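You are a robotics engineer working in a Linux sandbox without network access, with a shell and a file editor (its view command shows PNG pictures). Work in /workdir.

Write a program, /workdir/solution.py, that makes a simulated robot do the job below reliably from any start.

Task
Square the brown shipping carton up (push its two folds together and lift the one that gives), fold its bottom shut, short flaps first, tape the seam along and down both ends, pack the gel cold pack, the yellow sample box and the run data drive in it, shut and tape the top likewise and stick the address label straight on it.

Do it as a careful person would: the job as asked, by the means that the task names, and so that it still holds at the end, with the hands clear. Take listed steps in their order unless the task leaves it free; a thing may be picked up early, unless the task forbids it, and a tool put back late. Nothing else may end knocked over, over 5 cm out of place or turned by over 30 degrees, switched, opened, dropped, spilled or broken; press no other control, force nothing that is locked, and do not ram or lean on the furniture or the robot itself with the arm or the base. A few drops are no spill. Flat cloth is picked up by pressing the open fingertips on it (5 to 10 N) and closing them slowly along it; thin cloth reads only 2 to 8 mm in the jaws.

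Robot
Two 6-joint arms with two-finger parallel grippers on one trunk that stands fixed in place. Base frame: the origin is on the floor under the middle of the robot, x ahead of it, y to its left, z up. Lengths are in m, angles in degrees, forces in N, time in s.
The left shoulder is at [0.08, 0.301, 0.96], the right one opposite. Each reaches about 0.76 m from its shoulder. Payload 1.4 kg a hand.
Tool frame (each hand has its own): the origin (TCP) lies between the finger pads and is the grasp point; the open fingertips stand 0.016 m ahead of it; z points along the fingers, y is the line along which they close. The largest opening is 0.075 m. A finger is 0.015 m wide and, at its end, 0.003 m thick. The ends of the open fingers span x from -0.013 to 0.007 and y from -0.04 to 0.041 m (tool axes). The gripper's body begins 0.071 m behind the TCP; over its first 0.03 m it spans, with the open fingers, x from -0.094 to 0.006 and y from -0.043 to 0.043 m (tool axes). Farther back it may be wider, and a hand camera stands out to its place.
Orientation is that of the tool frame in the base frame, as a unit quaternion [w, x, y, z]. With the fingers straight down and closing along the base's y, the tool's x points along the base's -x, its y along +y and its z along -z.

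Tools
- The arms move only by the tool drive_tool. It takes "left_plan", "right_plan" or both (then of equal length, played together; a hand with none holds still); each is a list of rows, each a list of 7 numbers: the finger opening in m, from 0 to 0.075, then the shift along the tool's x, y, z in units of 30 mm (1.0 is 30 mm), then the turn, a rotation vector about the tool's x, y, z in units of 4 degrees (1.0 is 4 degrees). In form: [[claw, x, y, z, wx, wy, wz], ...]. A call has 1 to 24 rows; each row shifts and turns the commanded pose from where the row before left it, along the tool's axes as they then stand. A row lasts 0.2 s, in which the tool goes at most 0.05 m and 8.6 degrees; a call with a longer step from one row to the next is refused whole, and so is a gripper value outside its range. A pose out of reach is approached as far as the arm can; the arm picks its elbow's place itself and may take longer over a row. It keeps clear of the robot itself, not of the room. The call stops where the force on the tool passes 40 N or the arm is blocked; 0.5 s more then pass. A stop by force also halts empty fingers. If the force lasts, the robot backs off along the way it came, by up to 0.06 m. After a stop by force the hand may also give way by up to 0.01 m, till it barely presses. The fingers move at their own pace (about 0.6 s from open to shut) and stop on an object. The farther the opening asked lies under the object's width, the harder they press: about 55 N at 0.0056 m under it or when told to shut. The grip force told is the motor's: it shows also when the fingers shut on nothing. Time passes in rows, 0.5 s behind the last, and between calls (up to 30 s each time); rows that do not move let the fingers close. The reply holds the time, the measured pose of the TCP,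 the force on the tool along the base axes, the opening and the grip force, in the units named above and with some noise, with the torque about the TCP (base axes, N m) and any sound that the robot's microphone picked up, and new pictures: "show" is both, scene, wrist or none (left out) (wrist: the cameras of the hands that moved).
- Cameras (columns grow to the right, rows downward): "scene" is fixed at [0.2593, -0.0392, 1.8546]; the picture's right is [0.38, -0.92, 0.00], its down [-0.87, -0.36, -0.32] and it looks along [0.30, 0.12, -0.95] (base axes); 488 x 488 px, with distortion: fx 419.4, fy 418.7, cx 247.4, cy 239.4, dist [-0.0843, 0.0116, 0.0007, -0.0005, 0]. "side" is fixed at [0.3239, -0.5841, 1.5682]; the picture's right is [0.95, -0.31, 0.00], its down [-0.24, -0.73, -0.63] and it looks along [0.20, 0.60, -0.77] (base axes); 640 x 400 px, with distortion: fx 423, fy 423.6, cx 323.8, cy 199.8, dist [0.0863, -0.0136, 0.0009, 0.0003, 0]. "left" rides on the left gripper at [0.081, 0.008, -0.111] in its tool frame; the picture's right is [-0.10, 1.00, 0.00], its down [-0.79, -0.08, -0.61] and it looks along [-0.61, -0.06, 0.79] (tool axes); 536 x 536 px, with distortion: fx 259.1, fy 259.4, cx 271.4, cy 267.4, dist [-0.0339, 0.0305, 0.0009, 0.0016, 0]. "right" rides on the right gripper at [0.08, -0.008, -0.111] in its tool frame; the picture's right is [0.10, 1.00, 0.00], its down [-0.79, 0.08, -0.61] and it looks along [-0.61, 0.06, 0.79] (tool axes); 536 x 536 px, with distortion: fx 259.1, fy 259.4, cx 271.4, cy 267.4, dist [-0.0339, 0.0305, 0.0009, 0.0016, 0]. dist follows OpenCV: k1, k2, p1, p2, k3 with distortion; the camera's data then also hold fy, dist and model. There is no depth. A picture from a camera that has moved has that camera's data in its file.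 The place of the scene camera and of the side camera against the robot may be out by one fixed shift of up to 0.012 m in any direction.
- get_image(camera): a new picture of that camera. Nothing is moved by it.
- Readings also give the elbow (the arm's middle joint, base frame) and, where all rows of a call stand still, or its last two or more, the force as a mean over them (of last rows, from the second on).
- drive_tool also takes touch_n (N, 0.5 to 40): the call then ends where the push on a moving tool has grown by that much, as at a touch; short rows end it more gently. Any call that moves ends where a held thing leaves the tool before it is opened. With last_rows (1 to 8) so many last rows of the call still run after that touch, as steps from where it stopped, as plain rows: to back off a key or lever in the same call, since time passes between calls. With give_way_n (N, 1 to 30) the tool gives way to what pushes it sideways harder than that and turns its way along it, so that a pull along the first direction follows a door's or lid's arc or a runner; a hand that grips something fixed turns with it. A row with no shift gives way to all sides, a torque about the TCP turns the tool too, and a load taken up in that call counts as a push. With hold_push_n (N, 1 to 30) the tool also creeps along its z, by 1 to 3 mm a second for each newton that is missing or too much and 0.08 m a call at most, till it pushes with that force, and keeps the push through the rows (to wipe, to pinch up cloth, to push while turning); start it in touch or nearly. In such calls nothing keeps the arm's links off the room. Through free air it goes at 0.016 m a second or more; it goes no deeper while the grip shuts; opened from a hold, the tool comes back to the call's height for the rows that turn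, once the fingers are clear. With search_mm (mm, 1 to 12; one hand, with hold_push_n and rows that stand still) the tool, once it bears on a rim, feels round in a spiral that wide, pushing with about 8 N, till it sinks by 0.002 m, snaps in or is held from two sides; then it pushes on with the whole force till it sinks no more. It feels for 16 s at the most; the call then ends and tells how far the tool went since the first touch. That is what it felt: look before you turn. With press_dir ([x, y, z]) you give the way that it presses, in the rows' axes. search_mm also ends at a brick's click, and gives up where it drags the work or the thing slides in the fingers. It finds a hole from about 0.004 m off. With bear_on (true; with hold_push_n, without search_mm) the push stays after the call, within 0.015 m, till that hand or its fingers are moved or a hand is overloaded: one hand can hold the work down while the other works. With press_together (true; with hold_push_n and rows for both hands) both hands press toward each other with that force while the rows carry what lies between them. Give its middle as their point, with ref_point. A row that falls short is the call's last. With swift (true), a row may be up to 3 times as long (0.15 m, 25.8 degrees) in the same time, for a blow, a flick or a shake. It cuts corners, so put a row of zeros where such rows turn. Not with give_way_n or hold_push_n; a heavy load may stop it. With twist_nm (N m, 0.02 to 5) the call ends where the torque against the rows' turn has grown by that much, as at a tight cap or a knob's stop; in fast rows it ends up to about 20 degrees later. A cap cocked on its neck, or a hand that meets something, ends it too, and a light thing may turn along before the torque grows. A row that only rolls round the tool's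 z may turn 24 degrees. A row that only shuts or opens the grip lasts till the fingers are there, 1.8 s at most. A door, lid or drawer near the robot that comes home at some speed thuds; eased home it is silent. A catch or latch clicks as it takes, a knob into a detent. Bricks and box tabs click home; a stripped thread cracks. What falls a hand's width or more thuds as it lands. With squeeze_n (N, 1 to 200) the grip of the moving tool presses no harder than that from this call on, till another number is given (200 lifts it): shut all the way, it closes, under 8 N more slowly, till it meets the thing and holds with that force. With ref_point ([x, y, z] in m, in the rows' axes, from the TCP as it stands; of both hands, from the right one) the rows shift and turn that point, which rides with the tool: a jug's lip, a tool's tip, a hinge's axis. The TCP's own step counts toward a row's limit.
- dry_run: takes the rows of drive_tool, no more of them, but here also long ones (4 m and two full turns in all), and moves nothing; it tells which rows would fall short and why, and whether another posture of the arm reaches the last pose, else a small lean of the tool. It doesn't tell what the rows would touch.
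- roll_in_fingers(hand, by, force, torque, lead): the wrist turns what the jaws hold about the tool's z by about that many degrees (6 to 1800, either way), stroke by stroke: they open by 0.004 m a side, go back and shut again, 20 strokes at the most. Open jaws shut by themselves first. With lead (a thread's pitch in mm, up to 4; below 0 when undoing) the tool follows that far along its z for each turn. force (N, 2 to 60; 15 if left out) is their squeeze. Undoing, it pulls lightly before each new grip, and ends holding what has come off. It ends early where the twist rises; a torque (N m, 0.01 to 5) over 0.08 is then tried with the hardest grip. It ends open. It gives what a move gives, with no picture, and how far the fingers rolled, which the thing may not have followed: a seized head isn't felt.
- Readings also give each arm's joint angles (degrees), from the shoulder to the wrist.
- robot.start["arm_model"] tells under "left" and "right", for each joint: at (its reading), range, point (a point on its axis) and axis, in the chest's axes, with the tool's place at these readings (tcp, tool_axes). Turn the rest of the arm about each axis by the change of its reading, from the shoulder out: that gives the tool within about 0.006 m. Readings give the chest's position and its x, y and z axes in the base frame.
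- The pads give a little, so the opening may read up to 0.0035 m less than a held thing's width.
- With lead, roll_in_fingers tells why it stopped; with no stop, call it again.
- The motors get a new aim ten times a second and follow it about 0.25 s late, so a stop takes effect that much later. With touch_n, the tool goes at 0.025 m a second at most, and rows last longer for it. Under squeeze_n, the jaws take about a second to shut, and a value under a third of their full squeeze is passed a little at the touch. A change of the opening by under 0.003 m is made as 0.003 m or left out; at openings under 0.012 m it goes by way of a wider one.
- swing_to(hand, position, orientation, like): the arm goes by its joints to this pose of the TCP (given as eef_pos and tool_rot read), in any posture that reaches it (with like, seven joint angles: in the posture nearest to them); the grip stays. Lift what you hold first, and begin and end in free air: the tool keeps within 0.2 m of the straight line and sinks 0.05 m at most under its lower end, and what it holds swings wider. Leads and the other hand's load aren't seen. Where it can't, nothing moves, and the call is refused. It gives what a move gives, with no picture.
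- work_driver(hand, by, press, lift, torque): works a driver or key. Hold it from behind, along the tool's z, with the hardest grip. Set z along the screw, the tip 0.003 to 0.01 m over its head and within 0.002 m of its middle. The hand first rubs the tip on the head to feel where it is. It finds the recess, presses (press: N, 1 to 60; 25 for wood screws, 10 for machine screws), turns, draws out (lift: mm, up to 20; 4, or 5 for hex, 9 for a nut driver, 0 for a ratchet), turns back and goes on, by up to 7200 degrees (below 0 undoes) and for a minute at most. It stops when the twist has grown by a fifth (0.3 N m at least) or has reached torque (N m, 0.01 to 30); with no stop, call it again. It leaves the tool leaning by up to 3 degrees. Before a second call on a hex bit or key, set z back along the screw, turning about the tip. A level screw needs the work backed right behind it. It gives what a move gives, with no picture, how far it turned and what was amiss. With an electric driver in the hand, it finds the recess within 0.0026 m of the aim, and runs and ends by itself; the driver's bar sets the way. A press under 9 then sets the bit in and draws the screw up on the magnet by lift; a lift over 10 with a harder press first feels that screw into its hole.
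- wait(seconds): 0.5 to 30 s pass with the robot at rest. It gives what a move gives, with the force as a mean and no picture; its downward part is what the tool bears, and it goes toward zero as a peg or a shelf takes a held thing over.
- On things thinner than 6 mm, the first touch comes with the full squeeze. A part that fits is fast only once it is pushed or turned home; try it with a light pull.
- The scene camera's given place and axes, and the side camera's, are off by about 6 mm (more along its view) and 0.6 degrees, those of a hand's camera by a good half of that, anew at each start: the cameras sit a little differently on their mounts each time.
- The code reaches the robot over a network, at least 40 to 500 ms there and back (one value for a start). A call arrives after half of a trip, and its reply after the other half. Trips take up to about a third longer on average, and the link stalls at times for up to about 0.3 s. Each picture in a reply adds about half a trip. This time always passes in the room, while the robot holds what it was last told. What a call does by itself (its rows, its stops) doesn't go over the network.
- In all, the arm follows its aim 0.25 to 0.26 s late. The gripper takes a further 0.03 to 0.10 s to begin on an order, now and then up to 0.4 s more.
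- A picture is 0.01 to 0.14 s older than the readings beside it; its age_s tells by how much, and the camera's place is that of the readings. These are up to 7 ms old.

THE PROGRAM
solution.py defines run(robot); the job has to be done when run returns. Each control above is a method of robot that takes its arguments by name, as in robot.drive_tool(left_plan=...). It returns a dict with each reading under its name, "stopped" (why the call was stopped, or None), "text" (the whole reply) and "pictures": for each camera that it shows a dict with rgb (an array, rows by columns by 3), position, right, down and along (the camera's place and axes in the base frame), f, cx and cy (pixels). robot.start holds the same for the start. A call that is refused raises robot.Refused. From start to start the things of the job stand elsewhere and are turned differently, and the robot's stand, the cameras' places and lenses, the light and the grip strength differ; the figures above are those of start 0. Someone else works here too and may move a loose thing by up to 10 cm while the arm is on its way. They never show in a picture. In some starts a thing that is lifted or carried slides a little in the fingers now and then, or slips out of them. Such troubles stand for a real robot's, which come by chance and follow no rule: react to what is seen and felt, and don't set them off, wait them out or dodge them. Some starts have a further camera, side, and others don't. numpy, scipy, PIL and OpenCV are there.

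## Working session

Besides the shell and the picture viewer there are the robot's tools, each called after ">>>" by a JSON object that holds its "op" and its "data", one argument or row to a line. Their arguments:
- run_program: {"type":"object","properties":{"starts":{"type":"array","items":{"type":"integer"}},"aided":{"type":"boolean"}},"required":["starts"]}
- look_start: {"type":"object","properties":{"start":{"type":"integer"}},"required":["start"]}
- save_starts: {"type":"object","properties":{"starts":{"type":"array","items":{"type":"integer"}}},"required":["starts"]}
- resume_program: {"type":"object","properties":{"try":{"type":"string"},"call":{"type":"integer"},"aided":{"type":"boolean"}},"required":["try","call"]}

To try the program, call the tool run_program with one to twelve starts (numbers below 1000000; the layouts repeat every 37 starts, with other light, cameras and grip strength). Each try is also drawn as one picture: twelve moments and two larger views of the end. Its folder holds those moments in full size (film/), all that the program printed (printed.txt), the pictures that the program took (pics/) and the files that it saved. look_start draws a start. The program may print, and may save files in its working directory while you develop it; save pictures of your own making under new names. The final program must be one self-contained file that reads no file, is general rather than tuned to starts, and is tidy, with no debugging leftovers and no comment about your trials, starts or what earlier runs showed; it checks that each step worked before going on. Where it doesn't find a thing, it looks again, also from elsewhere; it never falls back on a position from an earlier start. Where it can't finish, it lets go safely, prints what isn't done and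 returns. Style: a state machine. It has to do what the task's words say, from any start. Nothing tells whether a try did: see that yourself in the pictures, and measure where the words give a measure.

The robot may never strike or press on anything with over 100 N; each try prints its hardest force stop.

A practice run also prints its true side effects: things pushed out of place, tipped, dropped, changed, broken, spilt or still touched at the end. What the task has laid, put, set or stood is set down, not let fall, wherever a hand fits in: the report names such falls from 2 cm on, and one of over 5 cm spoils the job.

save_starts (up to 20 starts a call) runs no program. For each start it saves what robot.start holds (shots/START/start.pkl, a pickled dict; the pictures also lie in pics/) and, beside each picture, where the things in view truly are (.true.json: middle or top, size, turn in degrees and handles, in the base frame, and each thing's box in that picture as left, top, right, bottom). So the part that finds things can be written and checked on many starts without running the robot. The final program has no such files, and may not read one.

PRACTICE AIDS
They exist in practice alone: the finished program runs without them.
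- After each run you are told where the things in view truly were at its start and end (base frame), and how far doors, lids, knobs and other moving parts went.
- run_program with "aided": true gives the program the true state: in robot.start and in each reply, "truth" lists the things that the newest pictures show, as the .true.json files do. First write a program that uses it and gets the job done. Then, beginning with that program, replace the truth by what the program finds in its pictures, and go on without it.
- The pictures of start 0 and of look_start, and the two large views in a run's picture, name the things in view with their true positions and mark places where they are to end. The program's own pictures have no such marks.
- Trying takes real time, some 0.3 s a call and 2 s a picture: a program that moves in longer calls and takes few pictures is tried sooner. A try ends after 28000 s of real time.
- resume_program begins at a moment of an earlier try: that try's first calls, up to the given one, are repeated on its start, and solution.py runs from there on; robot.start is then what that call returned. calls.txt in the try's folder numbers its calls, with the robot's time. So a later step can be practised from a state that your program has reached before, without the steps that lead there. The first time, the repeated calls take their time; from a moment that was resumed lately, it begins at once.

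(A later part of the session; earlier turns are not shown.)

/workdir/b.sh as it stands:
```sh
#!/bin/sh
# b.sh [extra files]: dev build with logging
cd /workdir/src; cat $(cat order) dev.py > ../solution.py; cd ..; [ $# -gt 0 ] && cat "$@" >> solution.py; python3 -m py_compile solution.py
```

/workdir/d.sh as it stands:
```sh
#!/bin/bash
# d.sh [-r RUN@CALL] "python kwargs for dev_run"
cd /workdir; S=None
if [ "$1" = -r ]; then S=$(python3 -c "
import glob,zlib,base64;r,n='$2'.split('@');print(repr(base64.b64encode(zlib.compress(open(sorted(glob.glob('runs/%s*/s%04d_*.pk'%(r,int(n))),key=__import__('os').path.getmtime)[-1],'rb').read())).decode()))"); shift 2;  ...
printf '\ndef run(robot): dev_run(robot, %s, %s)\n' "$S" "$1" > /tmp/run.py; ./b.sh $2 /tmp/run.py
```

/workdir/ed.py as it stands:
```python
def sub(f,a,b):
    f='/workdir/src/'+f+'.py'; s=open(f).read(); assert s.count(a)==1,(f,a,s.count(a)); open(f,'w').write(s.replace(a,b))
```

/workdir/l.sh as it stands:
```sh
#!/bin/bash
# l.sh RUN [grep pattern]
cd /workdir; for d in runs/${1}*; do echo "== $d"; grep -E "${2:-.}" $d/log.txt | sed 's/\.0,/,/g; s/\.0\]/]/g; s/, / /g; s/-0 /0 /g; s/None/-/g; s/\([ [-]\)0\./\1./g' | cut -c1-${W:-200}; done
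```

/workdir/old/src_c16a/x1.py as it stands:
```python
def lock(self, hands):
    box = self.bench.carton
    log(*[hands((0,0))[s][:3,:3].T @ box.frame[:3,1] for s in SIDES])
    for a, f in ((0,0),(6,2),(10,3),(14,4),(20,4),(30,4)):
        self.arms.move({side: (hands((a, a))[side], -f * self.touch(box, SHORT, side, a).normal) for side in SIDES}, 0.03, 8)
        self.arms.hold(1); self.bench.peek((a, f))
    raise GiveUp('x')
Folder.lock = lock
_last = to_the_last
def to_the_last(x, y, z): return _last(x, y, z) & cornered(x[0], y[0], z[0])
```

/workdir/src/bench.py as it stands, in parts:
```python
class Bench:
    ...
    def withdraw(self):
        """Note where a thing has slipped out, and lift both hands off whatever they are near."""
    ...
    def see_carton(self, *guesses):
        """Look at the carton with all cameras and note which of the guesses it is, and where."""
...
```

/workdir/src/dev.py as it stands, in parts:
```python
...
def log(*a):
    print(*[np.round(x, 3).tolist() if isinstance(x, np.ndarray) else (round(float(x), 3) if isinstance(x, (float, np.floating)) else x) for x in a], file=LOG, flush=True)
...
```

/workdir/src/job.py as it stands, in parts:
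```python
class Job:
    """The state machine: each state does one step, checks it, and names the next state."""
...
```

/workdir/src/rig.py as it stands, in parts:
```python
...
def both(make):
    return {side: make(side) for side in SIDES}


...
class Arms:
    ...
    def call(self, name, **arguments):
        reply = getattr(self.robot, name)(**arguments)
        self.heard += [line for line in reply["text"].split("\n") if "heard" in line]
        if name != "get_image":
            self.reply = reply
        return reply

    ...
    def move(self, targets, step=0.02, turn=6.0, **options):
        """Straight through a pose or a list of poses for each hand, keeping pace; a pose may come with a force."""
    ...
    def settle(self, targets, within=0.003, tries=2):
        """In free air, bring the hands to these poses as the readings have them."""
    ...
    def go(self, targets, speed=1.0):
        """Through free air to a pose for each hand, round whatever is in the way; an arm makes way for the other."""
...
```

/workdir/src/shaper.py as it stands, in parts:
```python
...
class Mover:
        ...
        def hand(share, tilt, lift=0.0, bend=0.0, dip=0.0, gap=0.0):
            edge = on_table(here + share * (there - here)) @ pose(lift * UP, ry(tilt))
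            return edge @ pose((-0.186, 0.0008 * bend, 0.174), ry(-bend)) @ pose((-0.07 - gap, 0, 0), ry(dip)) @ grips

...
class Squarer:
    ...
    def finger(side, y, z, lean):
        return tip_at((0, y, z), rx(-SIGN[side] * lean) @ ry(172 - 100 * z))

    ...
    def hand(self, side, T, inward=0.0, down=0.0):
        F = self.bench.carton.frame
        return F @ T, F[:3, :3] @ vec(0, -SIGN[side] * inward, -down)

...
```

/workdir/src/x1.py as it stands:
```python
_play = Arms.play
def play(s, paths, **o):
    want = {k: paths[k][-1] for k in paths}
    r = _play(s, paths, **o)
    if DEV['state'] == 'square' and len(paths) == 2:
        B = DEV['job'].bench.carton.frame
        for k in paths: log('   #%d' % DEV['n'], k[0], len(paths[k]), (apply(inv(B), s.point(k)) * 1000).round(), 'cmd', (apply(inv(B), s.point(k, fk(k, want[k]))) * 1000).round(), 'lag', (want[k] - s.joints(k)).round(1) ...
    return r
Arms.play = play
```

View /workdir/v/a.png

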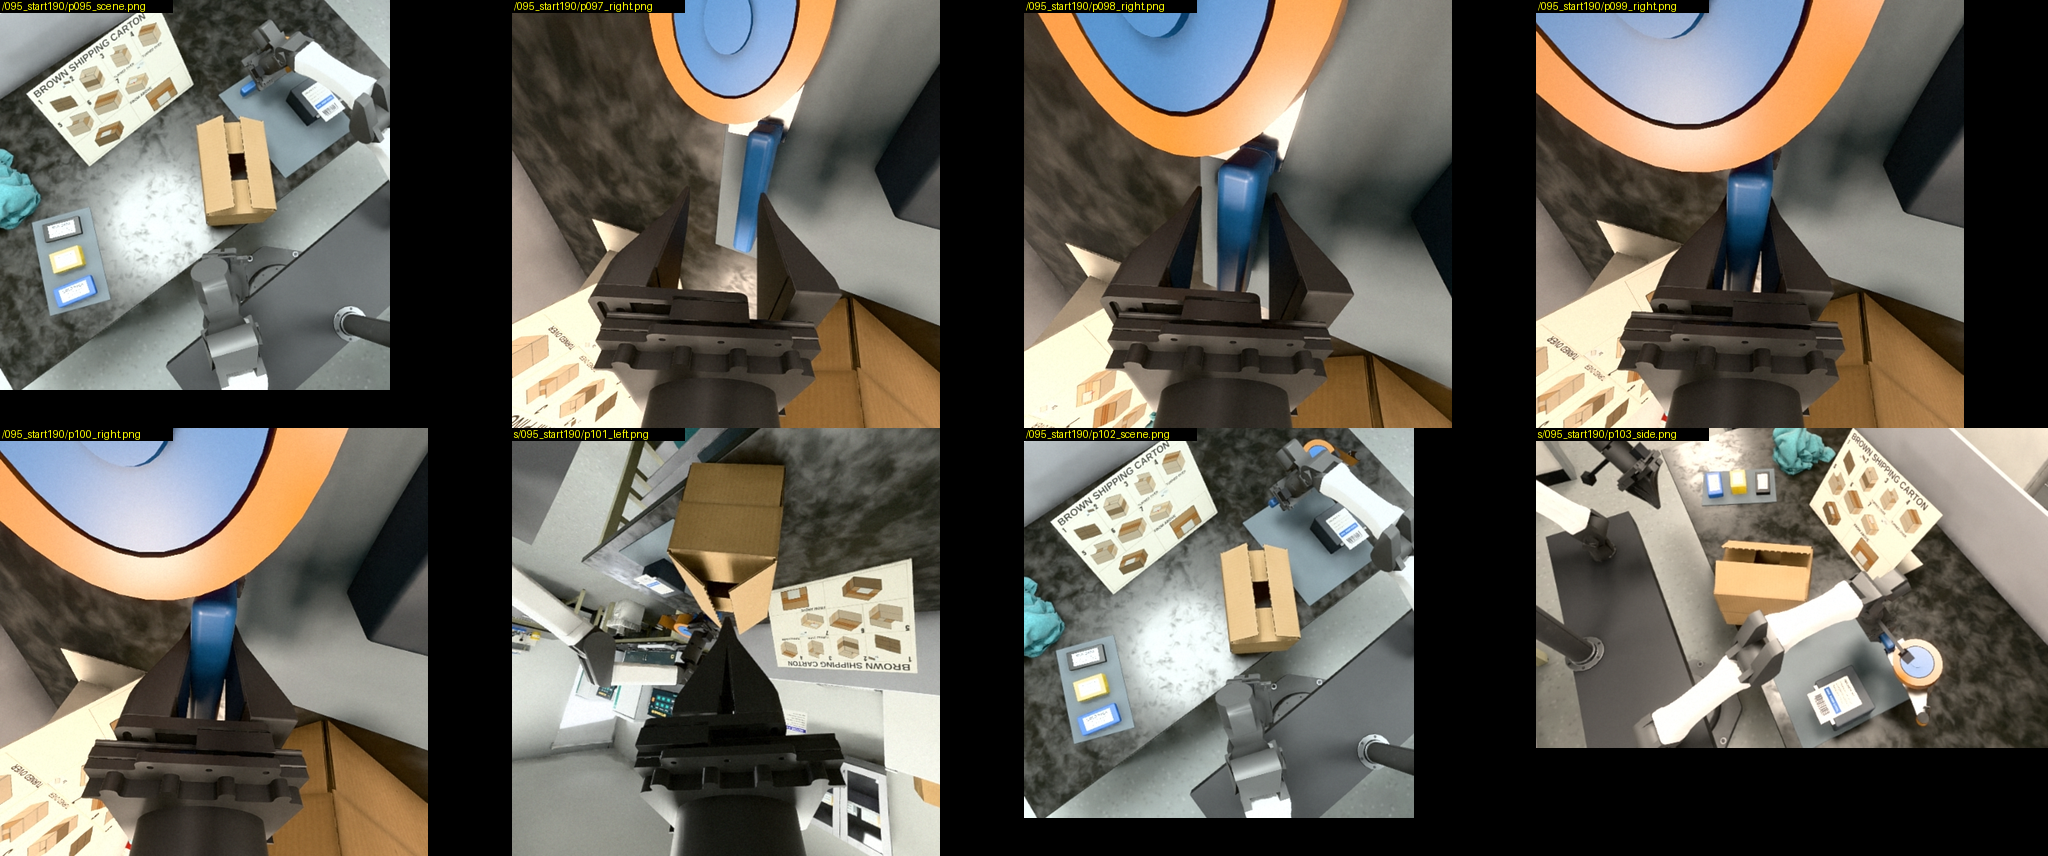

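```bash
cd /workdir; W=170 ./l.sh 096 | sed -n '1,48p' | cut -c1-150; W=200 ./l.sh 096 '!!|>>' | tail; cat src/eyes.py src/cam.py
```

```text
== runs/096_start206
STATE square #44 sim 82 real 0 cpu 1
flat to [.546 .145 -35.863] [.51 .14 -20] .375
rating move the flat carton 1.0
   #45 l 13 [-29 54 50] cmd [-30 54 51] lag [-.2 0 -.3 .5 -.1 -0] q [9 55 64 54 97 75] F [-4 -2 1]
   #45 r 15 [-29 -167 54] cmd [-29 -169 52] lag [.1 .4 -.2 .4 .1 -.3] q [37 46 80 44 92 90] F [-1 -4 0]
glance carton p26 .846 .845
   #51 l 34 [-73 20 48] cmd [-71 17 51] lag [.2 -.4 .3 -.3 -.4 -.2] q [10 43 86 45 97 77] F [0 1 -1]
   #51 r 34 [-9 -199 49] cmd [-7 -198 52] lag [-.1 -.2 -.3 .1 .2 -.3] q [34 42 88 40 91 86] F [0 0 -2]
   #52 l 11 [-204 50 218] cmd [-205 50 219] lag [-.2 -.3 .4 -.2 -.2 -.2] q [-21 8 114 62 42 8] F [2 2 0]
   #52 r 13 [-15 -286 259] cmd [-15 -285 262] lag [.1 0 -.6 .2 0 -.2] q [16 22 74 73 62 -6] F [-3 -2 -2]
SEE p30 Tube [.508 .148 -17.974] [3] .91 sk 0 | front [.506 .144 -18] wall 2
   #57 l 10 [0 131 81] cmd [0 131 80] lag [0 -.1 .4 -.4 .1 -.1] q [0 53 61 55 77 -15] F [-5 -2 -0]
   #57 r 9 [0 -300 79] cmd [0 -301 80] lag [0 0 -.2 .3 .1 -.1] q [27 32 97 43 104 43] F [0 -2 1]
glance carton p34 .865 .864
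   #62 l 3 [0 131 32] cmd [0 131 30] lag [0 0 .3 -.6 .1 .1] q [1 62 54 58 78 -16] F [-1 -1 0]
   #62 r 3 [-2 -301 30] cmd [0 -301 30] lag [-.2 .2 -.3 .1 -.1 -.6] q [26 40 96 40 101 43] F [-3 -2 1]
   #63 l 7 [-4 134 0] cmd [-5 135 -11] lag [-.1 .7 1 -1.7 .2 -.3] q [1 70 46 62 79 -16] F [-8 -4 4]
   #63 r 7 [-1 -304 2] cmd [-3 -307 -5] lag [-.1 1 .3 -.7 .1 -.1] q [24 44 95 38 99 42] F [-3 -2 5]
   #64 l 8 [-5 127 -0] cmd [-19 70 -18] lag [3.5 2.2 1.6 1.7 -6.9 2.5] q [1 68 49 60 79 -16] F [-4 9 6]
   #64 r 8 [2 -281 3] cmd [13 -228 10] lag [1.9 .2 -1.5 -7.8 -4.5 2] q [25 46 92 38 97 43] F [-2 -13 4]
   #65 l 8 [-5 124 -0] cmd [-30 19 -9] lag [5.9 2.3 2.7 4.6 -14.7 4.4] q [1 69 49 60 79 -16] F [-5 16 7]
   #65 r 8 [3 -278 4] cmd [25 -160 52] lag [3.6 -2.3 -2.8 -16.7 -11.4 4.2] q [26 46 92 37 96 43] F [1 -16 -1]
   #66 l 6 [-5 122 0] cmd [-39 -18 1] lag [7.9 2.7 3 7.3 -20.7 5.9] q [2 69 49 60 78 -16] F [1 25 8]
   #66 r 6 [4 -275 12] cmd [26 -114 90] lag [4.8 -2.6 -3.8 -24.1 -16.8 6.2] q [26 44 93 37 96 43] F [2 -23 -0]
   #67 l 2 [-5 122 0] cmd [-39 -18 1] lag [7.9 2.7 3 7.3 -20.7 5.9] q [2 69 49 60 78 -16] F [0 25 8]
   #67 r 2 [7 -274 23] cmd [24 -115 101] lag [4.8 -2 -3.7 -24.1 -17.4 6.3] q [25 42 95 35 96 42] F [4 -19 2]
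   #68 l 2 [-5 124 -0] cmd [-35 -2 -4] lag [7.1 2.5 2.8 6.2 -18.3 5.3] q [1 69 49 60 79 -16] F [3 20 8]
   #68 r 2 [9 -272 39] cmd [23 -135 99] lag [4 -1 -3 -21.2 -15.9 5.5] q [25 38 97 34 96 42] F [3 -16 2]
   #69 l 3 [-5 125 0] cmd [-30 19 -9] lag [6 2.3 2.9 4.6 -14.9 4.4] q [1 69 48 60 79 -16] F [-2 16 5]
   #69 r 3 [11 -269 54] cmd [20 -161 101] lag [3.3 -.5 -2.5 -16.1 -13 4.6] q [25 34 100 31 95 42] F [5 -13 2]
   #70 l 3 [-5 127 0] cmd [-24 47 -14] lag [4.6 2 2.8 2.6 -10.6 3.4] q [1 69 48 60 79 -16] F [-4 12 5]
   #70 r 3 [11 -263 74] cmd [15 -190 104] lag [2.3 .1 -1.7 -10.6 -9.1 3.2] q [25 29 104 28 93 43] F [4 -8 3]
   #71 l 3 [-5 128 0] cmd [-19 70 -18] lag [3.5 1.7 2.7 1 -7.2 2.3] q [1 69 48 60 79 -16] F [-2 10 5]
   #71 r 3 [12 -244 107] cmd [9 -203 123] lag [2 .1 -.5 -6.1 -4.4 1.8] q [25 24 106 24 90 45] F [3 -4 2]
   #72 l 3 [-4 130 -0] cmd [-15 93 -20] lag [2.2 1.6 2.5 -.3 -4.1 1.5] q [1 69 48 60 80 -16] F [-4 3 6]
   #72 r 3 [2 -227 126] cmd [4 -204 141] lag [.7 -.2 -.6 -3.7 -2.4 1.1] q [28 21 107 23 90 48] F [1 -3 0]
   #74 l 3 [-1 113 5] cmd [-2 88 13] lag [1.4 -.6 -.2 2.1 -3.6 1.1] q [3 64 56 54 80 -14] F [6 6 -2]
   #74 r 3 [3 -233 135] cmd [2 -214 139] lag [.9 .4 -.3 -2.9 -2 .8] q [28 21 103 29 94 49] F [-2 -7 2]
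   #75 l 4 [-4 68 3] cmd [-2 50 14] lag [.8 -1 -.1 1.1 -3.6 .7] q [8 62 62 51 81 -9] F [2 3 -2]
   #75 r 4 [3 -229 155] cmd [1 -218 159] lag [.3 .2 -.2 -1.6 -2 .1] q [28 16 109 22 92 50] F [3 1 1]
   #76 l 4 [-3 26 10] cmd [-2 13 15] lag [.7 -.2 -.1 .4 -2.6 .5] q [8 63 60 53 67 -7] F [-3 1 0]
   #76 r 4 [1 -229 161] cmd [0 -217 169] lag [.5 -.1 -.1 -2.2 -1.6 .3] q [26 13 114 16 88 51] F [2 0 1]
   #77 l 4 [-4 -12 10] cmd [-3 -24 17] lag [.8 -.4 .1 0 -2.2 .6] q [7 67 59 53 52 -7] F [-5 0 -0]
   #77 r 4 [0 -225 160] cmd [0 -215 167] lag [.3 .1 -.4 -1.6 -1.6 .4] q [25 11 120 8 83 52] F [2 0 1]
   #78 l 3 [2 -37 11] cmd [-3 -48 17] lag [.6 -.4 .9 .4 -2.2 .7] q [8 70 58 52 43 -6] F [-1 3 -1]
   #78 r 3 [1 -222 158] cmd [0 -215 160] lag [.4 .5 -.5 -.7 -1.1 .2] q [23 11 123 0 79 54] F [-1 -1 2]
   #79 l 4 [-2 -40 9] cmd [-2 -47 16] lag [.4 -.3 .3 .5 -1.8 .3] q [6 78 48 60 31 -11] F [-5 -1 -1]
== runs/096_start206
  >>#288 ['heard: rip rip']
  >>#309 ['heard: snap']
!! again the run data drive has been moved


def base_per_zero(side):
    """The arms read true with their fingers straight down, so errors of the joints' zeros come with one of the base."""
    places = [(vec(0.06, 0.3 * SIGN[side], z) + rz(a) @ vec(r, 0, 0), aim(a, 0))
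              for a in (-40, 0, 40) for r in (0.25, 0.35, 0.45) for z in (0.78, 0.92)]
    Q = ik_rows(side, np.array([pose(p, R) for p, R in places]), AS_READ)[0]
    tips = np.array([arm_points(side, Q, 1e-4 * row)[4][:, :3, 3].ravel() for row in np.eye(13, 12)])
    J = (tips[:12] - tips[12]).T
    return -np.linalg.lstsq(J[:, :6], J[:, 6:], rcond=None)[0]


class Eyes:
    """Takes pictures, each with the true place of its camera and with the arms masked out."""

    def __init__(self, arms):
        self.arms, start = arms, arms.robot.start
        self.fixed = [name for name in start["pictures"] if name not in SIDES]
        self.mount = {name: np.zeros(6) for name in [*self.fixed, *SIDES]}

    def look(self, *names):
        arms, views = self.arms, []
        for name in names:
            joints = arms.joints(name) if name in SIDES else None
            view = Camera(arms.call("get_image", camera=name)["pictures"][name], name, joints)
            view.T = view.place(self.mount[name])
            for side in SIDES:
                centres, radii = arms.balls(side)
                view.hide(centres[0], radii + (0.001 if side == name else 0.006))
            views.append(view)
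        return views

    def overview(self):
        return self.look(*self.fixed)

    def viewpoints(self, side, point, distances, other):
        """Tool poses from which a hand's camera looks down on a point, and the ways in which it looks."""
        ways = ATTITUDES @ vec(-sin(19), 0, cos(19))
        R, ways = ATTITUDES[ways[:, 2] < -0.3], ways[ways[:, 2] < -0.3]
        T = poses(point - ways * np.resize(distances, len(R))[:, None] - R @ hand_balls(0)[-2, :3], R)
        good = rate(self.arms.room, side, [T], 0.075, others=[other], touch=()) > 0.95
        return T[good], ways[good]

    def lookout(self, side, point, distance, swerve, dip, other):
        """A tool pose that shows a point from the arm's own side, or from so many degrees round it."""
        wanted = rz(heading(point - vec(0.06, 0.3 * SIGN[side], 0)) + swerve) @ vec(cos(dip), 0, -sin(dip))
        for share in (1, 0.85, 0.7):
            T, ways = self.viewpoints(side, point, share * distance, other)
            if len(T):
                return T[np.argmax(ways @ wanted - np.abs(ik_rows(side, T)[0][:, 5]) / 600)]
        return self.arms.at(side)

    def tour(self, side, point, count):
        """Pictures of a point from postures that differ as much as may be."""
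        T, ways = self.viewpoints(side, point, np.linspace(0.32, 0.42, 7), self.arms.balls(other_side(side)))
        T = T[ways[:, 2] < -0.6]
        Q = ik_rows(side, np.concatenate([self.arms.at(side)[None], T]))[0] * vec(1.5, 1.5, 1, 1, 1, 0.6)
        chosen, views, last = [0], [], 0
        for _ in range(count):
            chosen.append(np.linalg.norm(Q[:, None] - Q[chosen], axis=2).min(1).argmax())
        for _ in range(count):
            chosen.remove(last)
            last = min(chosen, key=lambda i: np.abs(Q[i] - Q[last]).max())
            self.arms.go({side: T[last - 1]})
            views += self.look(side)
        return views

    def calibrate(self, views, carton):
        """Learn the faults of the arms and the seats of all cameras from pictures of the flat carton."""
        names, (colour, panels), coupling = list(self.mount), THINGS["flat carton"].parts[0], both(base_per_zero)
        spread = [0.015, 0.015, 1.5] + [0.002, 0.002, 0.002, 0.3, 0.3, 0.2, 0.5, 0.8, 0.6, 2.5, 1.5, 1.5] * 2
        for name in names:
            spread += [0.003, 0.003, 0.006, 0.35, 0.35, 0.35] if name in SIDES else [0.008, 0.008, 0.012, 0.5, 0.5, 0.5]

        def unpack(x):
            faults = {side: v + np.r_[coupling[side] @ v[6:], np.zeros(6)] for side, v in zip(SIDES, x[3:27].reshape(2, 12))}
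            return faults, dict(zip(names, x[27:].reshape(-1, 6)))

        def scene(x):
            (faults, mount), polygons = unpack(x), apply(on_table(x), panels)
            return [(view, view.place(mount[view.name], faults.get(view.name)), colour, polygons) for view in views]

        x, _, share = fit_edges(scene, np.r_[spot(carton), np.zeros(len(spread) - 3)], spread, (45, 30, 16, 8, 4, 4))
        if share > 0.78:
            faults, self.mount = unpack(x)
            FAULTS.update(faults)
            for view in views:
                view.T = view.place(self.mount[view.name])
        self.last = x, share; log('calibration', share, x[:3], *FAULTS.values()) #D
        return share > 0.78


# Each colour as ramps over hue, saturation and value: none, full from, full to, none.
ANY_HUE = (-2, -1, 361, 362)
COLOURS = {
    "card": ((19, 25, 44, 50), (0.19, 0.28, 2, 3), (0.08, 0.18, 2, 3)),
    "lit card": ((21, 27, 45, 52), (0.17, 0.26, 0.56, 0.66), (0.35, 0.62, 2, 3)),
    "orange": ((17, 24, 42, 48), (0.42, 0.6, 2, 3), (0.15, 0.3, 2, 3)),
    "yellow": ((37, 44, 64, 72), (0.18, 0.42, 2, 3), (0.15, 0.3, 2, 3)),
    "blue": ((192, 203, 228, 240), (0.22, 0.42, 2, 3), (0.1, 0.2, 2, 3)),
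    "white": (ANY_HUE, (-1, 0, 0.18, 0.3), (0.45, 0.8, 2, 3)),
    "paper": (ANY_HUE, (-1, 0, 0.22, 0.32), (0.3, 0.6, 2, 3)),
    "grey": (ANY_HUE, (-1, 0, 0.24, 0.34), (0.14, 0.28, 0.74, 0.9)),
    "dark": (ANY_HUE, (-1, 0, 0.25, 0.4), (-1, 0, 0.25, 0.8)),
    "plain": (ANY_HUE, (-1, 0, 0.2, 0.3), (-1, 0, 2, 3)),
}


def likeness(rgb, colour):
    """How much each pixel looks like a named colour, from 0 to 1."""
    hue, saturation, value = cv2.split(cv2.cvtColor(rgb.astype(np.float32) / 255, cv2.COLOR_RGB2HSV))
    channels = hue, saturation * 1.5 * value / (value + 0.47), value
    return np.prod([np.interp(c, ramp, (0, 1, 1, 0)) for c, ramp in zip(channels, COLOURS[colour])], 0)


class Camera:
    """A picture with its lens and its place in the base frame."""

    def __init__(self, pic, name=None, joints=None):
        self.name, self.joints, self.rgb = name, joints, np.asarray(pic["rgb"])
        self.h, self.w = self.rgb.shape[:2]
        u, _, vt = np.linalg.svd(np.column_stack([pic["right"], pic["down"], pic["along"]]).astype(float))
        self.T = self.given = pose(np.asarray(pic["position"], float), u @ vt)
        self.K = np.array([[pic["f"], 0, pic["cx"]], [0, pic.get("fy", pic["f"]), pic["cy"]], [0, 0, 1.0]])
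        self.dist = np.asarray(pic.get("dist", np.zeros(5)), float)
        self.clear = np.ones((self.h, self.w), bool)
        self.maps = {}

    def place(self, mount, faults=None):
        """Where the camera truly is, by its seat on its mount and, on a hand, by the faults of the arm."""
        T = self.given @ nudge(mount)
        return fk(self.name, self.joints, faults) @ inv(fk(self.name, self.joints, AS_READ)) @ T if self.name in SIDES else T

    def hide(self, centres, radii):
        """Mark the pixels in which these balls stand."""
        rays = self.rays(np.stack(np.meshgrid(np.arange(1.5, self.w, 4), np.arange(1.5, self.h, 4)), -1))
        to = centres - self.T[:3, 3]
        square = (to * to).sum(1) - radii ** 2
        covered = (rays @ to[square > 0].T > np.sqrt(square[square > 0])).any(-1)
        self.clear &= cv2.resize(covered.astype(np.uint8), (self.w, self.h)) == 0

    def like(self, colour):
        if colour not in self.maps:
            self.maps[colour] = cv2.GaussianBlur(likeness(self.rgb, colour), (0, 0), 0.8)
        return self.maps[colour]

    def index(self, uv):
        return np.clip(uv[..., 1] + 0.5, 0, self.h - 1).astype(int), np.clip(uv[..., 0] + 0.5, 0, self.w - 1).astype(int)

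    def project(self, points, T=None):
        """Pixels of base-frame points, and which of them the picture shows."""
        p = apply(inv(self.T if T is None else T), points)
        z = np.maximum(p[..., 2], 1e-4)
        x, y = np.clip(p[..., 0] / z, -3, 3), np.clip(p[..., 1] / z, -3, 3)
        k1, k2, p1, p2, k3 = self.dist
        r2 = x * x + y * y
        gain = 1 + r2 * (k1 + r2 * (k2 + r2 * k3))
        u = self.K[0, 0] * (x * gain + 2 * p1 * x * y + p2 * (r2 + 2 * x * x)) + self.K[0, 2]
        v = self.K[1, 1] * (y * gain + p1 * (r2 + 2 * y * y) + 2 * p2 * x * y) + self.K[1, 2]
        widest = 1.5 * (self.w ** 2 + self.h ** 2) / (2 * self.K[0, 0]) ** 2
        inside = (p[..., 2] > 0.01) & (r2 < widest) & (u >= 0) & (v >= 0) & (u <= self.w - 1) & (v <= self.h - 1)
        uv = np.clip(np.stack([u, v], -1), -3000, 3000)
        return uv, inside & self.clear[self.index(uv)]

    def rays(self, pixels):
        pixels = np.asarray(pixels, float)
        n = cv2.undistortPoints(pixels.reshape(-1, 1, 2), self.K, self.dist).reshape(pixels.shape)
        d = np.insert(n, 2, 1, axis=-1) @ self.T[:3, :3].T
        return d / np.linalg.norm(d, axis=-1, keepdims=True)

    def cover(self, polygons, T=None):
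        """Which pixels these convex polygons fill."""
        mask = np.zeros((self.h, self.w), np.uint8)
        for corners in self.project(polygons, T)[0]:
            cv2.fillConvexPoly(mask, np.round(corners * 8).astype(np.int32), 1, shift=3)
        return mask > 0
```

```bash
cd /workdir; grep -l "was blocked" runs/0[7-9]*/log.txt | tr '\n' ' '; for f in $(grep -l "was blocked" runs/0[7-9]*/log.txt); do awk '/STATE/{s=$2} /was blocked/{print FILENAME, s, $0}' $f | cut -c1-150| head -2; done; ./d.sh -r 095_start206@74 "stop=('recover','stand_up'), again=1, most=0" src/x1.py
```

```text
runs/095_start206/log.txt runs/095_start206/log.txt square   >>#66 ['stopped in row 6 (right hand): the arm was blocked (hand on something outside); the commanded pose is now t
runs/095_start206/log.txt square   >>#84 ['stopped in row 7 (right hand): the arm was blocked (hand on something outside); the commanded pose is now t
```

>>> {"op": "resume_program", "data": {
  "try": "095_start206",
  "call": 74,
  "aided": false
}}

```text
start 206: the program ran to its end; ended at 134 s after 10 calls; force stops 0; side effects: parcel back is still touched; parcel left is still touched; picture: runs/097_start206/film.png
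truly, at the start (base frame, m): brown shipping carton middle [0.544, 0.141, 0.742], turned -126.0 degrees; gel cold pack middle [0.622, 0.538, 0.757], turned 111.0 degrees; brown shipping carton inside top [0.508, 0.168, 0.828], turned -126.0 degrees; yellow sample box middle [0.533, 0.514, 0.765], turned 108.0 degrees; run data drive middle [0.444, 0.491, 0.754], turned 104.0 degrees; address label middle [0.407, -0.39, 0.821], turned -101.0 degrees; brown shipping carton right bottom flap middle [0.351, 0.029, 0.745], turned to -0.0 degrees (shut 90.0, open 0.0); brown shipping carton back bottom flap middle [0.368, 0.059, 0.752], turned to 0.0 degrees (shut 90.0, open 0.0); brown shipping carton right wall middle [0.423, -0.025, 0.745], turned to 2.0 degrees (shut 90.0, open 0.0); brown shipping carton back wall middle [0.444, 0.004, 0.752], turned to 178.0 degrees (shut 90.0, open 0.0); brown shipping carton back top flap middle [0.52, -0.051, 0.752], turned to 0.0 degrees (shut 90.0, open 0.0); brown shipping carton front bottom flap middle [0.468, 0.197, 0.742], turned to 0.0 degrees (shut 90.0, open 0.0); blue tape gun middle [0.48, -0.247, 0.774], turned -1.0 degrees; brown shipping carton left bottom flap middle [0.492, 0.223, 0.749], turned to 0.0 degrees (shut 90.0, open 0.0); brown shipping carton left wall middle [0.565, 0.17, 0.749], turned to 2.0 degrees (shut 90.0, open 0.0); brown shipping carton front top flap middle [0.62, 0.086, 0.742], turned to 0.0 degrees (shut 90.0, open 0.0)
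truly, at the end (base frame, m): brown shipping carton middle [0.51, 0.164, 0.742], turned -108.0 degrees; gel cold pack middle [0.622, 0.538, 0.757], turned 111.0 degrees; brown shipping carton inside top [0.467, 0.177, 0.828], turned -108.0 degrees; yellow sample box middle [0.533, 0.514, 0.765], turned 108.0 degrees; run data drive middle [0.444, 0.491, 0.754], turned 104.0 degrees; address label middle [0.407, -0.39, 0.821], turned -101.0 degrees; brown shipping carton left wall middle [0.521, 0.197, 0.749], turned to 2.0 degrees (shut 90.0, open 0.0); brown shipping carton right wall middle [0.446, -0.031, 0.745], turned to 2.0 degrees (shut 90.0, open 0.0); brown shipping carton left bottom flap middle [0.435, 0.225, 0.748], turned to 0.2 degrees (shut 90.0, open 0.0); brown shipping carton right bottom flap middle [0.361, -0.003, 0.745], turned to 0.2 degrees (shut 90.0, open 0.0); brown shipping carton back wall middle [0.457, 0.002, 0.752], turned to 178.0 degrees (shut 90.0, open 0.0); brown shipping carton left top flap middle [0.606, 0.169, 0.749], turned to 0.1 degrees (shut 90.0, open 0.0); brown shipping carton front bottom flap middle [0.421, 0.193, 0.742], turned to 0.1 degrees (shut 90.0, open 0.0); brown shipping carton back bottom flap middle [0.368, 0.031, 0.751], turned to 0.1 degrees (shut 90.0, open 0.0); blue tape gun middle [0.48, -0.247, 0.774], turned -1.0 degrees; brown shipping carton back top flap middle [0.546, -0.027, 0.751], turned to 0.1 degrees (shut 90.0, open 0.0)
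truly, parts that move: brown shipping carton right bottom flap turns from 90 (shut) to 0 (open) degrees: -0 at the start, -0 to 0.2 on the way, 0.2 at the end; brown shipping carton back bottom flap turns from 90 (shut) to 0 (open) degrees: 0 at the start, 0 to 0.1 on the way, 0.1 at the end; brown shipping carton right wall turns from 90 (shut) to 0 (open) degrees: 2 at the start, 2 to 2 on the way, 2 at the end; brown shipping carton back wall turns from 90 (shut) to 0 (open) degrees: 178 at the start, 178 to 178 on the way, 178 at the end; brown shipping carton back top flap turns from 90 (shut) to 0 (open) degrees: 0 at the start, 0 to 0.1 on the way, 0.1 at the end; brown shipping carton front bottom flap turns from 90 (shut) to 0 (open) degrees: 0 at the start, 0 to 0.1 on the way, 0.1 at the end; brown shipping carton left bottom flap turns from 90 (shut) to 0 (open) degrees: 0 at the start, 0 to 0.2 on the way, 0.2 at the end; brown shipping carton left wall turns from 90 (shut) to 0 (open) degrees: 2 at the start, 2 to 2 on the way, 2 at the end
```

```bash
cd /workdir; W=170 ./l.sh 097 | cut -c1-150
```

```text
== runs/097_start206
STATE square #74 sim 120 real 0 cpu 0
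flat to [.505 .155 -17.462] [.51 .15 -16] .375
   #75 l 10 [1 129 81] cmd [0 131 80] lag [-.2 .3 -.4 .3 .2 -.3] q [-1 51 63 54 77 -15] F [-3 0 -0]
   #75 r 9 [0 -302 80] cmd [0 -301 80] lag [.1 .1 -.2 .3 0 .3] q [28 32 96 44 105 43] F [0 0 0]
glance carton p42 .869 .865
   #80 l 3 [-1 131 31] cmd [0 131 30] lag [0 -.1 .4 -.5 0 0] q [0 61 56 56 78 -16] F [-4 0 -0]
   #80 r 3 [0 -300 30] cmd [0 -301 30] lag [-.2 .2 -.4 .5 -.2 -.2] q [27 40 96 40 101 43] F [-3 -2 2]
   #81 l 7 [-5 133 0] cmd [-5 135 -10] lag [-.1 1.1 .3 -1.3 .3 -0] q [0 68 49 60 79 -17] F [-4 -1 2]
   #81 r 7 [-2 -305 2] cmd [-3 -307 -5] lag [-.2 .9 .2 -.7 -.2 0] q [25 45 94 38 99 42] F [-3 -2 5]
   #82 l 9 [-6 127 -0] cmd [-20 65 -17] lag [3.8 2.2 1.9 1.9 -7.7 2.7] q [0 67 52 58 79 -16] F [2 12 9]
   #82 r 9 [-1 -282 2] cmd [14 -221 12] lag [1.9 .1 -1.9 -9 -5.1 2.6] q [26 46 92 38 96 43] F [-3 -13 3]
   #83 l 9 [-6 124 -0] cmd [-33 10 -7] lag [6.4 2.8 2 6 -16.3 4.8] q [0 67 52 58 79 -16] F [1 20 7]
   #83 r 9 [0 -277 4] cmd [25 -147 61] lag [3.7 -2.6 -3 -19.3 -12.5 4.8] q [27 46 91 38 96 43] F [0 -20 -2]
  >>#84 ['stopped in row 7 (right hand): the arm was blocked (hand on something outside); the commanded pose is now the measured one']
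   #84 l 7 [-4 131 0] cmd [-43 -30 5] lag [8.1 3.5 2.2 9.7 -26.9 7.4] q [1 67 52 58 82 -17] F [1 2 2]
   #84 r 7 [-6 -290 11] cmd [24 -98 104] lag [4.9 -3 -4.4 -30.3 -20.8 8] q [27 45 92 41 98 42] F [-1 -1 1]
!! again a hand met something hard
STATE recover #84 sim 134 real 24 cpu 1
END recover #84 real 24
```

```bash
cd /workdir; cp -r src old/src_c17a; PYTHONPATH=. python3 - <<'E'
from ed import sub
sub('shaper',"((9, 0), (18, 0.003), (25, 0.006), (25, 0.014), (22, 0.024), (18, 0.04),","((9, 0), (18, 0.003), (25, 0.013), (24, 0.02), (22, 0.028), (18, 0.04),")
E
./d.sh -r 095_start206@74 "stop=('recover','stand_up'), again=1, most=-1" src/x1.py
```

```text
(no output)
```

>>> {"op": "resume_program", "data": {
  "try": "095_start206",
  "call": 74,
  "aided": true
}}

```text
start 206: the program ran to its end; ended at 134 s after 10 calls; force stops 0; side effects: parcel is still touched; parcel left is still touched; picture: runs/098_start206/film.png
truly, at the start (base frame, m): brown shipping carton middle [0.544, 0.141, 0.742], turned -126.0 degrees; gel cold pack middle [0.622, 0.538, 0.757], turned 111.0 degrees; brown shipping carton inside top [0.508, 0.168, 0.828], turned -126.0 degrees; yellow sample box middle [0.533, 0.514, 0.765], turned 108.0 degrees; run data drive middle [0.444, 0.491, 0.754], turned 104.0 degrees; address label middle [0.407, -0.39, 0.821], turned -101.0 degrees; brown shipping carton right bottom flap middle [0.351, 0.029, 0.745], turned to -0.0 degrees (shut 90.0, open 0.0); brown shipping carton back bottom flap middle [0.368, 0.059, 0.752], turned to 0.0 degrees (shut 90.0, open 0.0); brown shipping carton right wall middle [0.423, -0.025, 0.745], turned to 2.0 degrees (shut 90.0, open 0.0); brown shipping carton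 back wall middle [0.444, 0.004, 0.752], turned to 178.0 degrees (shut 90.0, open 0.0); brown shipping carton back top flap middle [0.52, -0.051, 0.752], turned to 0.0 degrees (shut 90.0, open 0.0); brown shipping carton front bottom flap middle [0.468, 0.197, 0.742], turned to 0.0 degrees (shut 90.0, open 0.0); blue tape gun middle [0.48, -0.247, 0.774], turned -1.0 degrees; brown shipping carton left bottom flap middle [0.492, 0.223, 0.749], turned to 0.0 degrees (shut 90.0, open 0.0); brown shipping carton left wall middle [0.565, 0.17, 0.749], turned to 2.0 degrees (shut 90.0, open 0.0); brown shipping carton front top flap middle [0.62, 0.086, 0.742], turned to 0.0 degrees (shut 90.0, open 0.0)
truly, at the end (base frame, m): brown shipping carton middle [0.51, 0.164, 0.742], turned -108.0 degrees; gel cold pack middle [0.622, 0.538, 0.757], turned 111.0 degrees; brown shipping carton inside top [0.467, 0.178, 0.829], turned -108.0 degrees; yellow sample box middle [0.533, 0.514, 0.765], turned 108.0 degrees; run data drive middle [0.444, 0.491, 0.754], turned 104.0 degrees; address label middle [0.407, -0.39, 0.821], turned -101.0 degrees; brown shipping carton left wall middle [0.521, 0.198, 0.749], turned to 2.0 degrees (shut 90.0, open 0.0); brown shipping carton right wall middle [0.447, -0.031, 0.745], turned to 2.0 degrees (shut 90.0, open 0.0); brown shipping carton left bottom flap middle [0.435, 0.225, 0.748], turned to 0.2 degrees (shut 90.0, open 0.0); brown shipping carton right bottom flap middle [0.362, -0.004, 0.745], turned to 0.2 degrees (shut 90.0, open 0.0); brown shipping carton back wall middle [0.458, 0.002, 0.752], turned to 178.0 degrees (shut 90.0, open 0.0); brown shipping carton left top flap middle [0.606, 0.17, 0.749], turned to 0.1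 degrees (shut 90.0, open 0.0); brown shipping carton front bottom flap middle [0.42, 0.193, 0.742], turned to 0.2 degrees (shut 90.0, open 0.0); brown shipping carton back bottom flap middle [0.369, 0.031, 0.751], turned to 0.2 degrees (shut 90.0, open 0.0); blue tape gun middle [0.48, -0.247, 0.774], turned -1.0 degrees; brown shipping carton back top flap middle [0.547, -0.026, 0.751], turned to 0.2 degrees (shut 90.0, open 0.0)
truly, parts that move: brown shipping carton right bottom flap turns from 90 (shut) to 0 (open) degrees: -0 at the start, -0 to 0.2 on the way, 0.2 at the end; brown shipping carton back bottom flap turns from 90 (shut) to 0 (open) degrees: 0 at the start, 0 to 0.2 on the way, 0.2 at the end; brown shipping carton right wall turns from 90 (shut) to 0 (open) degrees: 2 at the start, 2 to 2 on the way, 2 at the end; brown shipping carton back wall turns from 90 (shut) to 0 (open) degrees: 178 at the start, 178 to 178 on the way, 178 at the end; brown shipping carton back top flap turns from 90 (shut) to 0 (open) degrees: 0 at the start, 0 to 0.2 on the way, 0.2 at the end; brown shipping carton front bottom flap turns from 90 (shut) to 0 (open) degrees: 0 at the start, 0 to 0.2 on the way, 0.2 at the end; brown shipping carton left bottom flap turns from 90 (shut) to 0 (open) degrees: 0 at the start, 0 to 0.2 on the way, 0.2 at the end; brown shipping carton left wall turns from 90 (shut) to 0 (open) degrees: 2 at the start, 2 to 2 on the way, 2 at the end
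```

```bash
cd /workdir; W=170 ./l.sh 098 | cut -c1-150 | grep -v ' l [0-9]' | sed -n '7,20p'
```

```text
   #81 r 7 [-1 -305 2] cmd [-3 -307 -5] lag [-.2 1 .1 -.5 -.3 .1] q [25 45 94 38 99 42] F [-3 -2 5]
   #82 r 9 [0 -280 3] cmd [14 -221 12] lag [2 .2 -2 -8.5 -4.9 2.6] q [26 46 92 38 96 43] F [-1 -11 5]
   #83 r 9 [1 -277 4] cmd [25 -147 61] lag [3.9 -2.4 -3.4 -18.6 -12.4 4.8] q [26 46 92 37 96 43] F [-3 -23 -2]
  >>#84 ['stopped in row 8 (right hand): the arm was blocked (hand on something outside); the commanded pose is now the measured one']
   #84 r 8 [-4 -288 18] cmd [22 -99 114] lag [4.8 -2.4 -5.1 -29.2 -21.1 7.8] q [27 42 94 38 98 42] F [-1 -1 0]
!! again a hand met something hard
STATE recover #84 sim 134 real 22 cpu 1
END recover #84 real 22
```

```bash
cd /workdir; cat > src/x1.py <<'E'
def square(job):
    s, arms, b = job.squarer, job.arms, job.bench
    for ll, rl, dn in TRIALS:
        def at(z, force=0.0, gap=0.0, rise=0.0):
            y = -0.123 - math.sqrt(0.17 ** 2 - (z + 0.006) ** 2)
            down = (0, 0) if rise else (3 + (dn - 3) * (not gap), -0.5 if z else 2.5)
            return {"left": s.hand("left", s.finger("left", 0.123 + gap, rise, ll), 0.9 * force, down[0]),
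                    "right": s.hand("right", s.finger("right", y - gap, z + rise, 200 * z + rl), force, down[1])}
        arms.claw = both(lambda side: 0.0); out = []
        try:
            arms.go({side: T for side, (T, _) in at(0, 0, 0.008, 0.08).items()})
            arms.settle({side: T for side, (T, _) in at(0, 0, 0.008, 0.03).items()})
            arms.move(at(0, 0, 0.012), 0.006)
            for f, z in ((9, 0), (12, 0.003), (13, 0.014), (15, .016), (17, .016), (19, .016), (21, .016), (23, .016), (25, .016)):
                arms.move(at(z, f), 0.01, 2)
                if z > 0.01:
                    arms.call('get_image', camera='side'); T = DEV['T']
                    a = 180 - T['back wall']['now']; out.append('%d:%.1f/%d' % (f, a, 1000 * (T['back wall']['centre'][2] - .752)))
                    if a > 3.5: break
            arms.move(both(lambda side: [at(*st)[side] for st in ((0.003, 9), (0, 0), (0, 0, 0.012, 0.01), (0, 0, 0.012, 0.08))]), 0.01)
        except Again:
            out.append('blocked'); b.withdraw()
        log('TRIAL', ll, rl, dn, *out)
        b.see_carton()
    return 'stand_up'
Job.square = square
TRIALS = [(10, -5, 6), (17, -5, 6), (24, -5, 6), (10, -12, 6), (17, -12, 6), (17, 2, 6), (17, -5, 10), (31, -5, 6), (10, -5, 6)]
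E
./d.sh -r 095_start206@74 "stop=('recover','stand_up'), again=1" src/x1.py
```

```text
(no output)
```

>>> {"op": "resume_program", "data": {
  "try": "095_start206",
  "call": 74,
  "aided": true
}}

```text
start 206: the program ran to its end; ended at 357 s after 198 calls; force stops 0; side effects: parcel goods was pushed out of place; picture: runs/099_start206/film.png
truly, at the start (base frame, m): brown shipping carton middle [0.544, 0.141, 0.742], turned -126.0 degrees; gel cold pack middle [0.622, 0.538, 0.757], turned 111.0 degrees; brown shipping carton inside top [0.508, 0.168, 0.828], turned -126.0 degrees; yellow sample box middle [0.533, 0.514, 0.765], turned 108.0 degrees; run data drive middle [0.444, 0.491, 0.754], turned 104.0 degrees; address label middle [0.407, -0.39, 0.821], turned -101.0 degrees; brown shipping carton right bottom flap middle [0.351, 0.029, 0.745], turned to -0.0 degrees (shut 90.0, open 0.0); brown shipping carton back bottom flap middle [0.368, 0.059, 0.752], turned to 0.0 degrees (shut 90.0, open 0.0); brown shipping carton right wall middle [0.423, -0.025, 0.745], turned to 2.0 degrees (shut 90.0, open 0.0); brown shipping carton back wall middle [0.444, 0.004, 0.752], turned to 178.0 degrees (shut 90.0, open 0.0); brown shipping carton back top flap middle [0.52, -0.051, 0.752], turned to 0.0 degrees (shut 90.0, open 0.0); brown shipping carton front bottom flap middle [0.468, 0.197, 0.742], turned to 0.0 degrees (shut 90.0, open 0.0); blue tape gun middle [0.48, -0.247, 0.774], turned -1.0 degrees; brown shipping carton left bottom flap middle [0.492, 0.223, 0.749], turned to 0.0 degrees (shut 90.0, open 0.0); brown shipping carton left wall middle [0.565, 0.17, 0.749], turned to 2.0 degrees (shut 90.0, open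 0.0); brown shipping carton front top flap middle [0.62, 0.086, 0.742], turned to 0.0 degrees (shut 90.0, open 0.0)
truly, at the end (base frame, m): brown shipping carton middle [0.569, 0.36, 0.742], turned -91.0 degrees; gel cold pack middle [0.651, 0.589, 0.757], turned 99.0 degrees; brown shipping carton inside top [0.525, 0.36, 0.828], turned -91.0 degrees; yellow sample box middle [0.559, 0.584, 0.765], turned 96.0 degrees; run data drive middle [0.467, 0.577, 0.754], turned 93.0 degrees; address label middle [0.407, -0.39, 0.821], turned -101.0 degrees; brown shipping carton right bottom flap middle [0.477, 0.156, 0.745], turned to 0.9 degrees (shut 90.0, open 0.0); brown shipping carton right wall middle [0.566, 0.154, 0.745], turned to 2.0 degrees (shut 90.0, open 0.0); brown shipping carton back bottom flap middle [0.473, 0.191, 0.752], turned to -0.6 degrees (shut 90.0, open 0.0); brown shipping carton back wall middle [0.567, 0.19, 0.752], turned to 178.0 degrees (shut 90.0, open 0.0); brown shipping carton left bottom flap middle [0.48, 0.396, 0.748], turned to 0.3 degrees (shut 90.0, open 0.0); brown shipping carton front bottom flap middle [0.476, 0.361, 0.742], turned to 0.0 degrees (shut 90.0, open 0.0); brown shipping carton right top flap middle [0.656, 0.153, 0.745], turned to -0.1 degrees (shut 90.0, open 0.0); brown shipping carton back top flap middle [0.661, 0.188, 0.751], turned to 0.4 degrees (shut 90.0, open 0.0); blue tape gun middle [0.48, -0.247, 0.774], turned -1.0 degrees; brown shipping carton left wall middle [0.57, 0.395, 0.749], turned to 2.0 degrees (shut 90.0, open 0.0)
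truly, parts that move: brown shipping carton right bottom flap turns from 90 (shut) to 0 (open) degrees: -0 at the start, -0 to 1 on the way, 0.9 at the end; brown shipping carton back bottom flap turns from 90 (shut) to 0 (open) degrees: 0 at the start, -0.7 to 0.1 on the way, -0.6 at the end; brown shipping carton right wall turns from 90 (shut) to 0 (open) degrees: 2 at the start, 2 to 6.9 on the way, 2 at the end; brown shipping carton back wall turns from 90 (shut) to 0 (open) degrees: 178 at the start, 173.1 to 178 on the way, 178 at the end; brown shipping carton back top flap turns from 90 (shut) to 0 (open) degrees: 0 at the start, 0 to 0.4 on the way, 0.4 at the end; brown shipping carton front bottom flap turns from 90 (shut) to 0 (open) degrees: 0 at the start, 0 to 4.5 on the way, 0 at the end; brown shipping carton left bottom flap turns from 90 (shut) to 0 (open) degrees: 0 at the start, -4 to 0.3 on the way, 0.3 at the end; brown shipping carton left wall turns from 90 (shut) to 0 (open) degrees: 2 at the start, 2 to 6.9 on the way, 2 at the end
```

```bash
cd /workdir; W=170 ./l.sh 099 'TRIAL|>>|END'; W=210 ./l.sh 095_start208 | sed -n '/STATE turn_over/,$p' | grep -v -E '^(rating|glance|find|gun)' | tail -42
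```

```text
== runs/099_start206
TRIAL 10 -5 6 13:2.0/7 15:2.0/9 17:2.0/9 19:2.0/9 21:2.0/9 23:6.9/14
TRIAL 17 -5 6 13:2.0/7 15:2.0/9 17:6.4/13
TRIAL 24 -5 6 13:2.0/7 15:2.0/8 17:6.3/12
TRIAL 10 -12 6 13:2.0/2 15:2.0/4 17:2.0/4 19:2.0/5 21:2.0/5 23:4.8/8
TRIAL 17 -12 6 13:2.0/4 15:2.2/5 17:5.0/8
TRIAL 17 2 6 13:2.0/7 15:6.3/12
TRIAL 17 -5 10 13:2.0/6 15:5.6/10
TRIAL 31 -5 6 13:2.0/1 15:2.0/4 17:2.0/5 19:2.0/5 21:2.0/6 23:2.0/13 25:2.0/13
TRIAL 10 -5 6 13:2.0/0 15:2.0/0 17:2.0/0 19:2.0/0 21:2.0/0 23:2.0/0 25:2.0/0
END stand_up #272 real 477
STATE shift_goods #502 sim 907 real 1454 cpu 41
station [.36 -.01 25] .864
item run da p191 [32 17 -12] yaw 1 tilt 0 [.771 .789] tcp [30 21 12] [0 0 -3] 0 in [.353 -.005 .748 24]
item run da p192 [34 -13 -12] yaw 1 tilt 0 [.771 .789] tcp [31 -6 13] [1 -3 -5] 0 in [.353 -.005 .748 24]
STATE short_flaps #515 sim 934 real 1486 cpu 41
station [.36 -.01 25] 1.798
reached [156.453 118.411]
SEE p200 Upright [.357 -.01 23.45] [1 89 2 93] .9 sk 2 | in [.353 -.005 .748 24] tilt 90 wall 88 b [90 90 - 90] t [89 92 0 0]
STATE long_flaps #536 sim 965 real 1536 cpu 42
station [.41 -.09 45] .888
SEE p208 Upright [.411 -.089 45.947] [4 88 -1 99] .79 sk 3 | in [.406 -.086 .748 46] tilt 90 wall 88 b [90 90 90 90] t [89 92 0 0]
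reached [94.543 91.412]
SEE p216 Upright [.375 -.104 41.589] [38 90 46 100] .2 sk 0 | in [.34 -.126 .748 69] tilt 90 wall 88 b [- 90 90 90] t [89 92 2 3]
SEE p216 Upright [.346 -.129 68.466] [58 86 47 101] .56 sk 3 | in [.34 -.126 .748 69] tilt 90 wall 88 b [- 90 90 90] t [89 92 2 3]
STATE long_flaps #578 sim 1040 real 1652 cpu 46
station [.39 -.1 63] .85
SEE p224 Upright [.389 -.097 62.239] [62 84 5 101] .76 sk 3 | in [.384 -.097 .748 62] tilt 90 wall 88 b [- 90 90 90] t [89 92 2 3]
reached [52.374 13.094]
SEE p232 Upright [.389 -.097 62.457] [59 81 6 100] .72 sk 3 | in [.384 -.097 .748 62] tilt 90 wall 88 b [- 90 - 90] t [89 92 2 5]
STATE long_flaps #629 sim 1115 real 1783 cpu 49
station [.39 -.1 63] .85
reached [49.474 18.288]
SEE p240 Upright [.389 -.097 62.38] [57 78 6 99] .75 sk 3 | in [.384 -.096 .748 62] tilt 90 wall 88 b [- 90 - 90] t [89 92 4 5]
STATE long_flaps #661 sim 1156 real 1866 cpu 50
station [.39 -.1 63] .85
reached [47.429 15.805]
SEE p248 Upright [.39 -.094 62.297] [57 77 6 98] .74 sk 3 | in [.385 -.094 .748 62] tilt 90 wall 88 b [- 90 - 90] t [89 92 6 5]
STATE long_flaps #693 sim 1197 real 1948 cpu 52
station [.39 -.09 63] .848
reached [47.875 12.542]
SEE p256 Upright [.393 -.091 61.987] [61 75 6 98] .72 sk 3 | in [.388 -.091 .748 62] tilt 90 wall 88 b [- 90 - 90] t [89 92 9 5]
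STATE long_flaps #725 sim 1238 real 2037 cpu 54
station [.39 -.09 63] .848
reached [92.743 89.859]
SEE p264 Upright [.433 -.034 65.872] [74 84 16 101] .75 sk 3 | in [.426 -.031 .748 65] tilt 90 wall 88 b [- 90 - 90] t [89 92 41 16]
STATE long_flaps #749 sim 1271 real 2108 cpu 56
station [.4 -.06 54] .828
SEE p272 Upright [.398 -.06 52.538] [43 88 17 98] .86 sk 3 | in [.394 -.057 .748 53] tilt 90 wall 88 b [- 90 90 90] t [89 92 41 16]
reached [88.219 92.702]
SEE p280 Upright [.399 -.061 52.158] [52 89 53 95] .89 sk 3 | in [.394 -.057 .748 53] tilt 90 wall 88 b [- 90 - 90] t [89 92 49 51]
STATE long_flaps #789 sim 1338 real 2200 cpu 59
END long_flaps #789 real 2200
```

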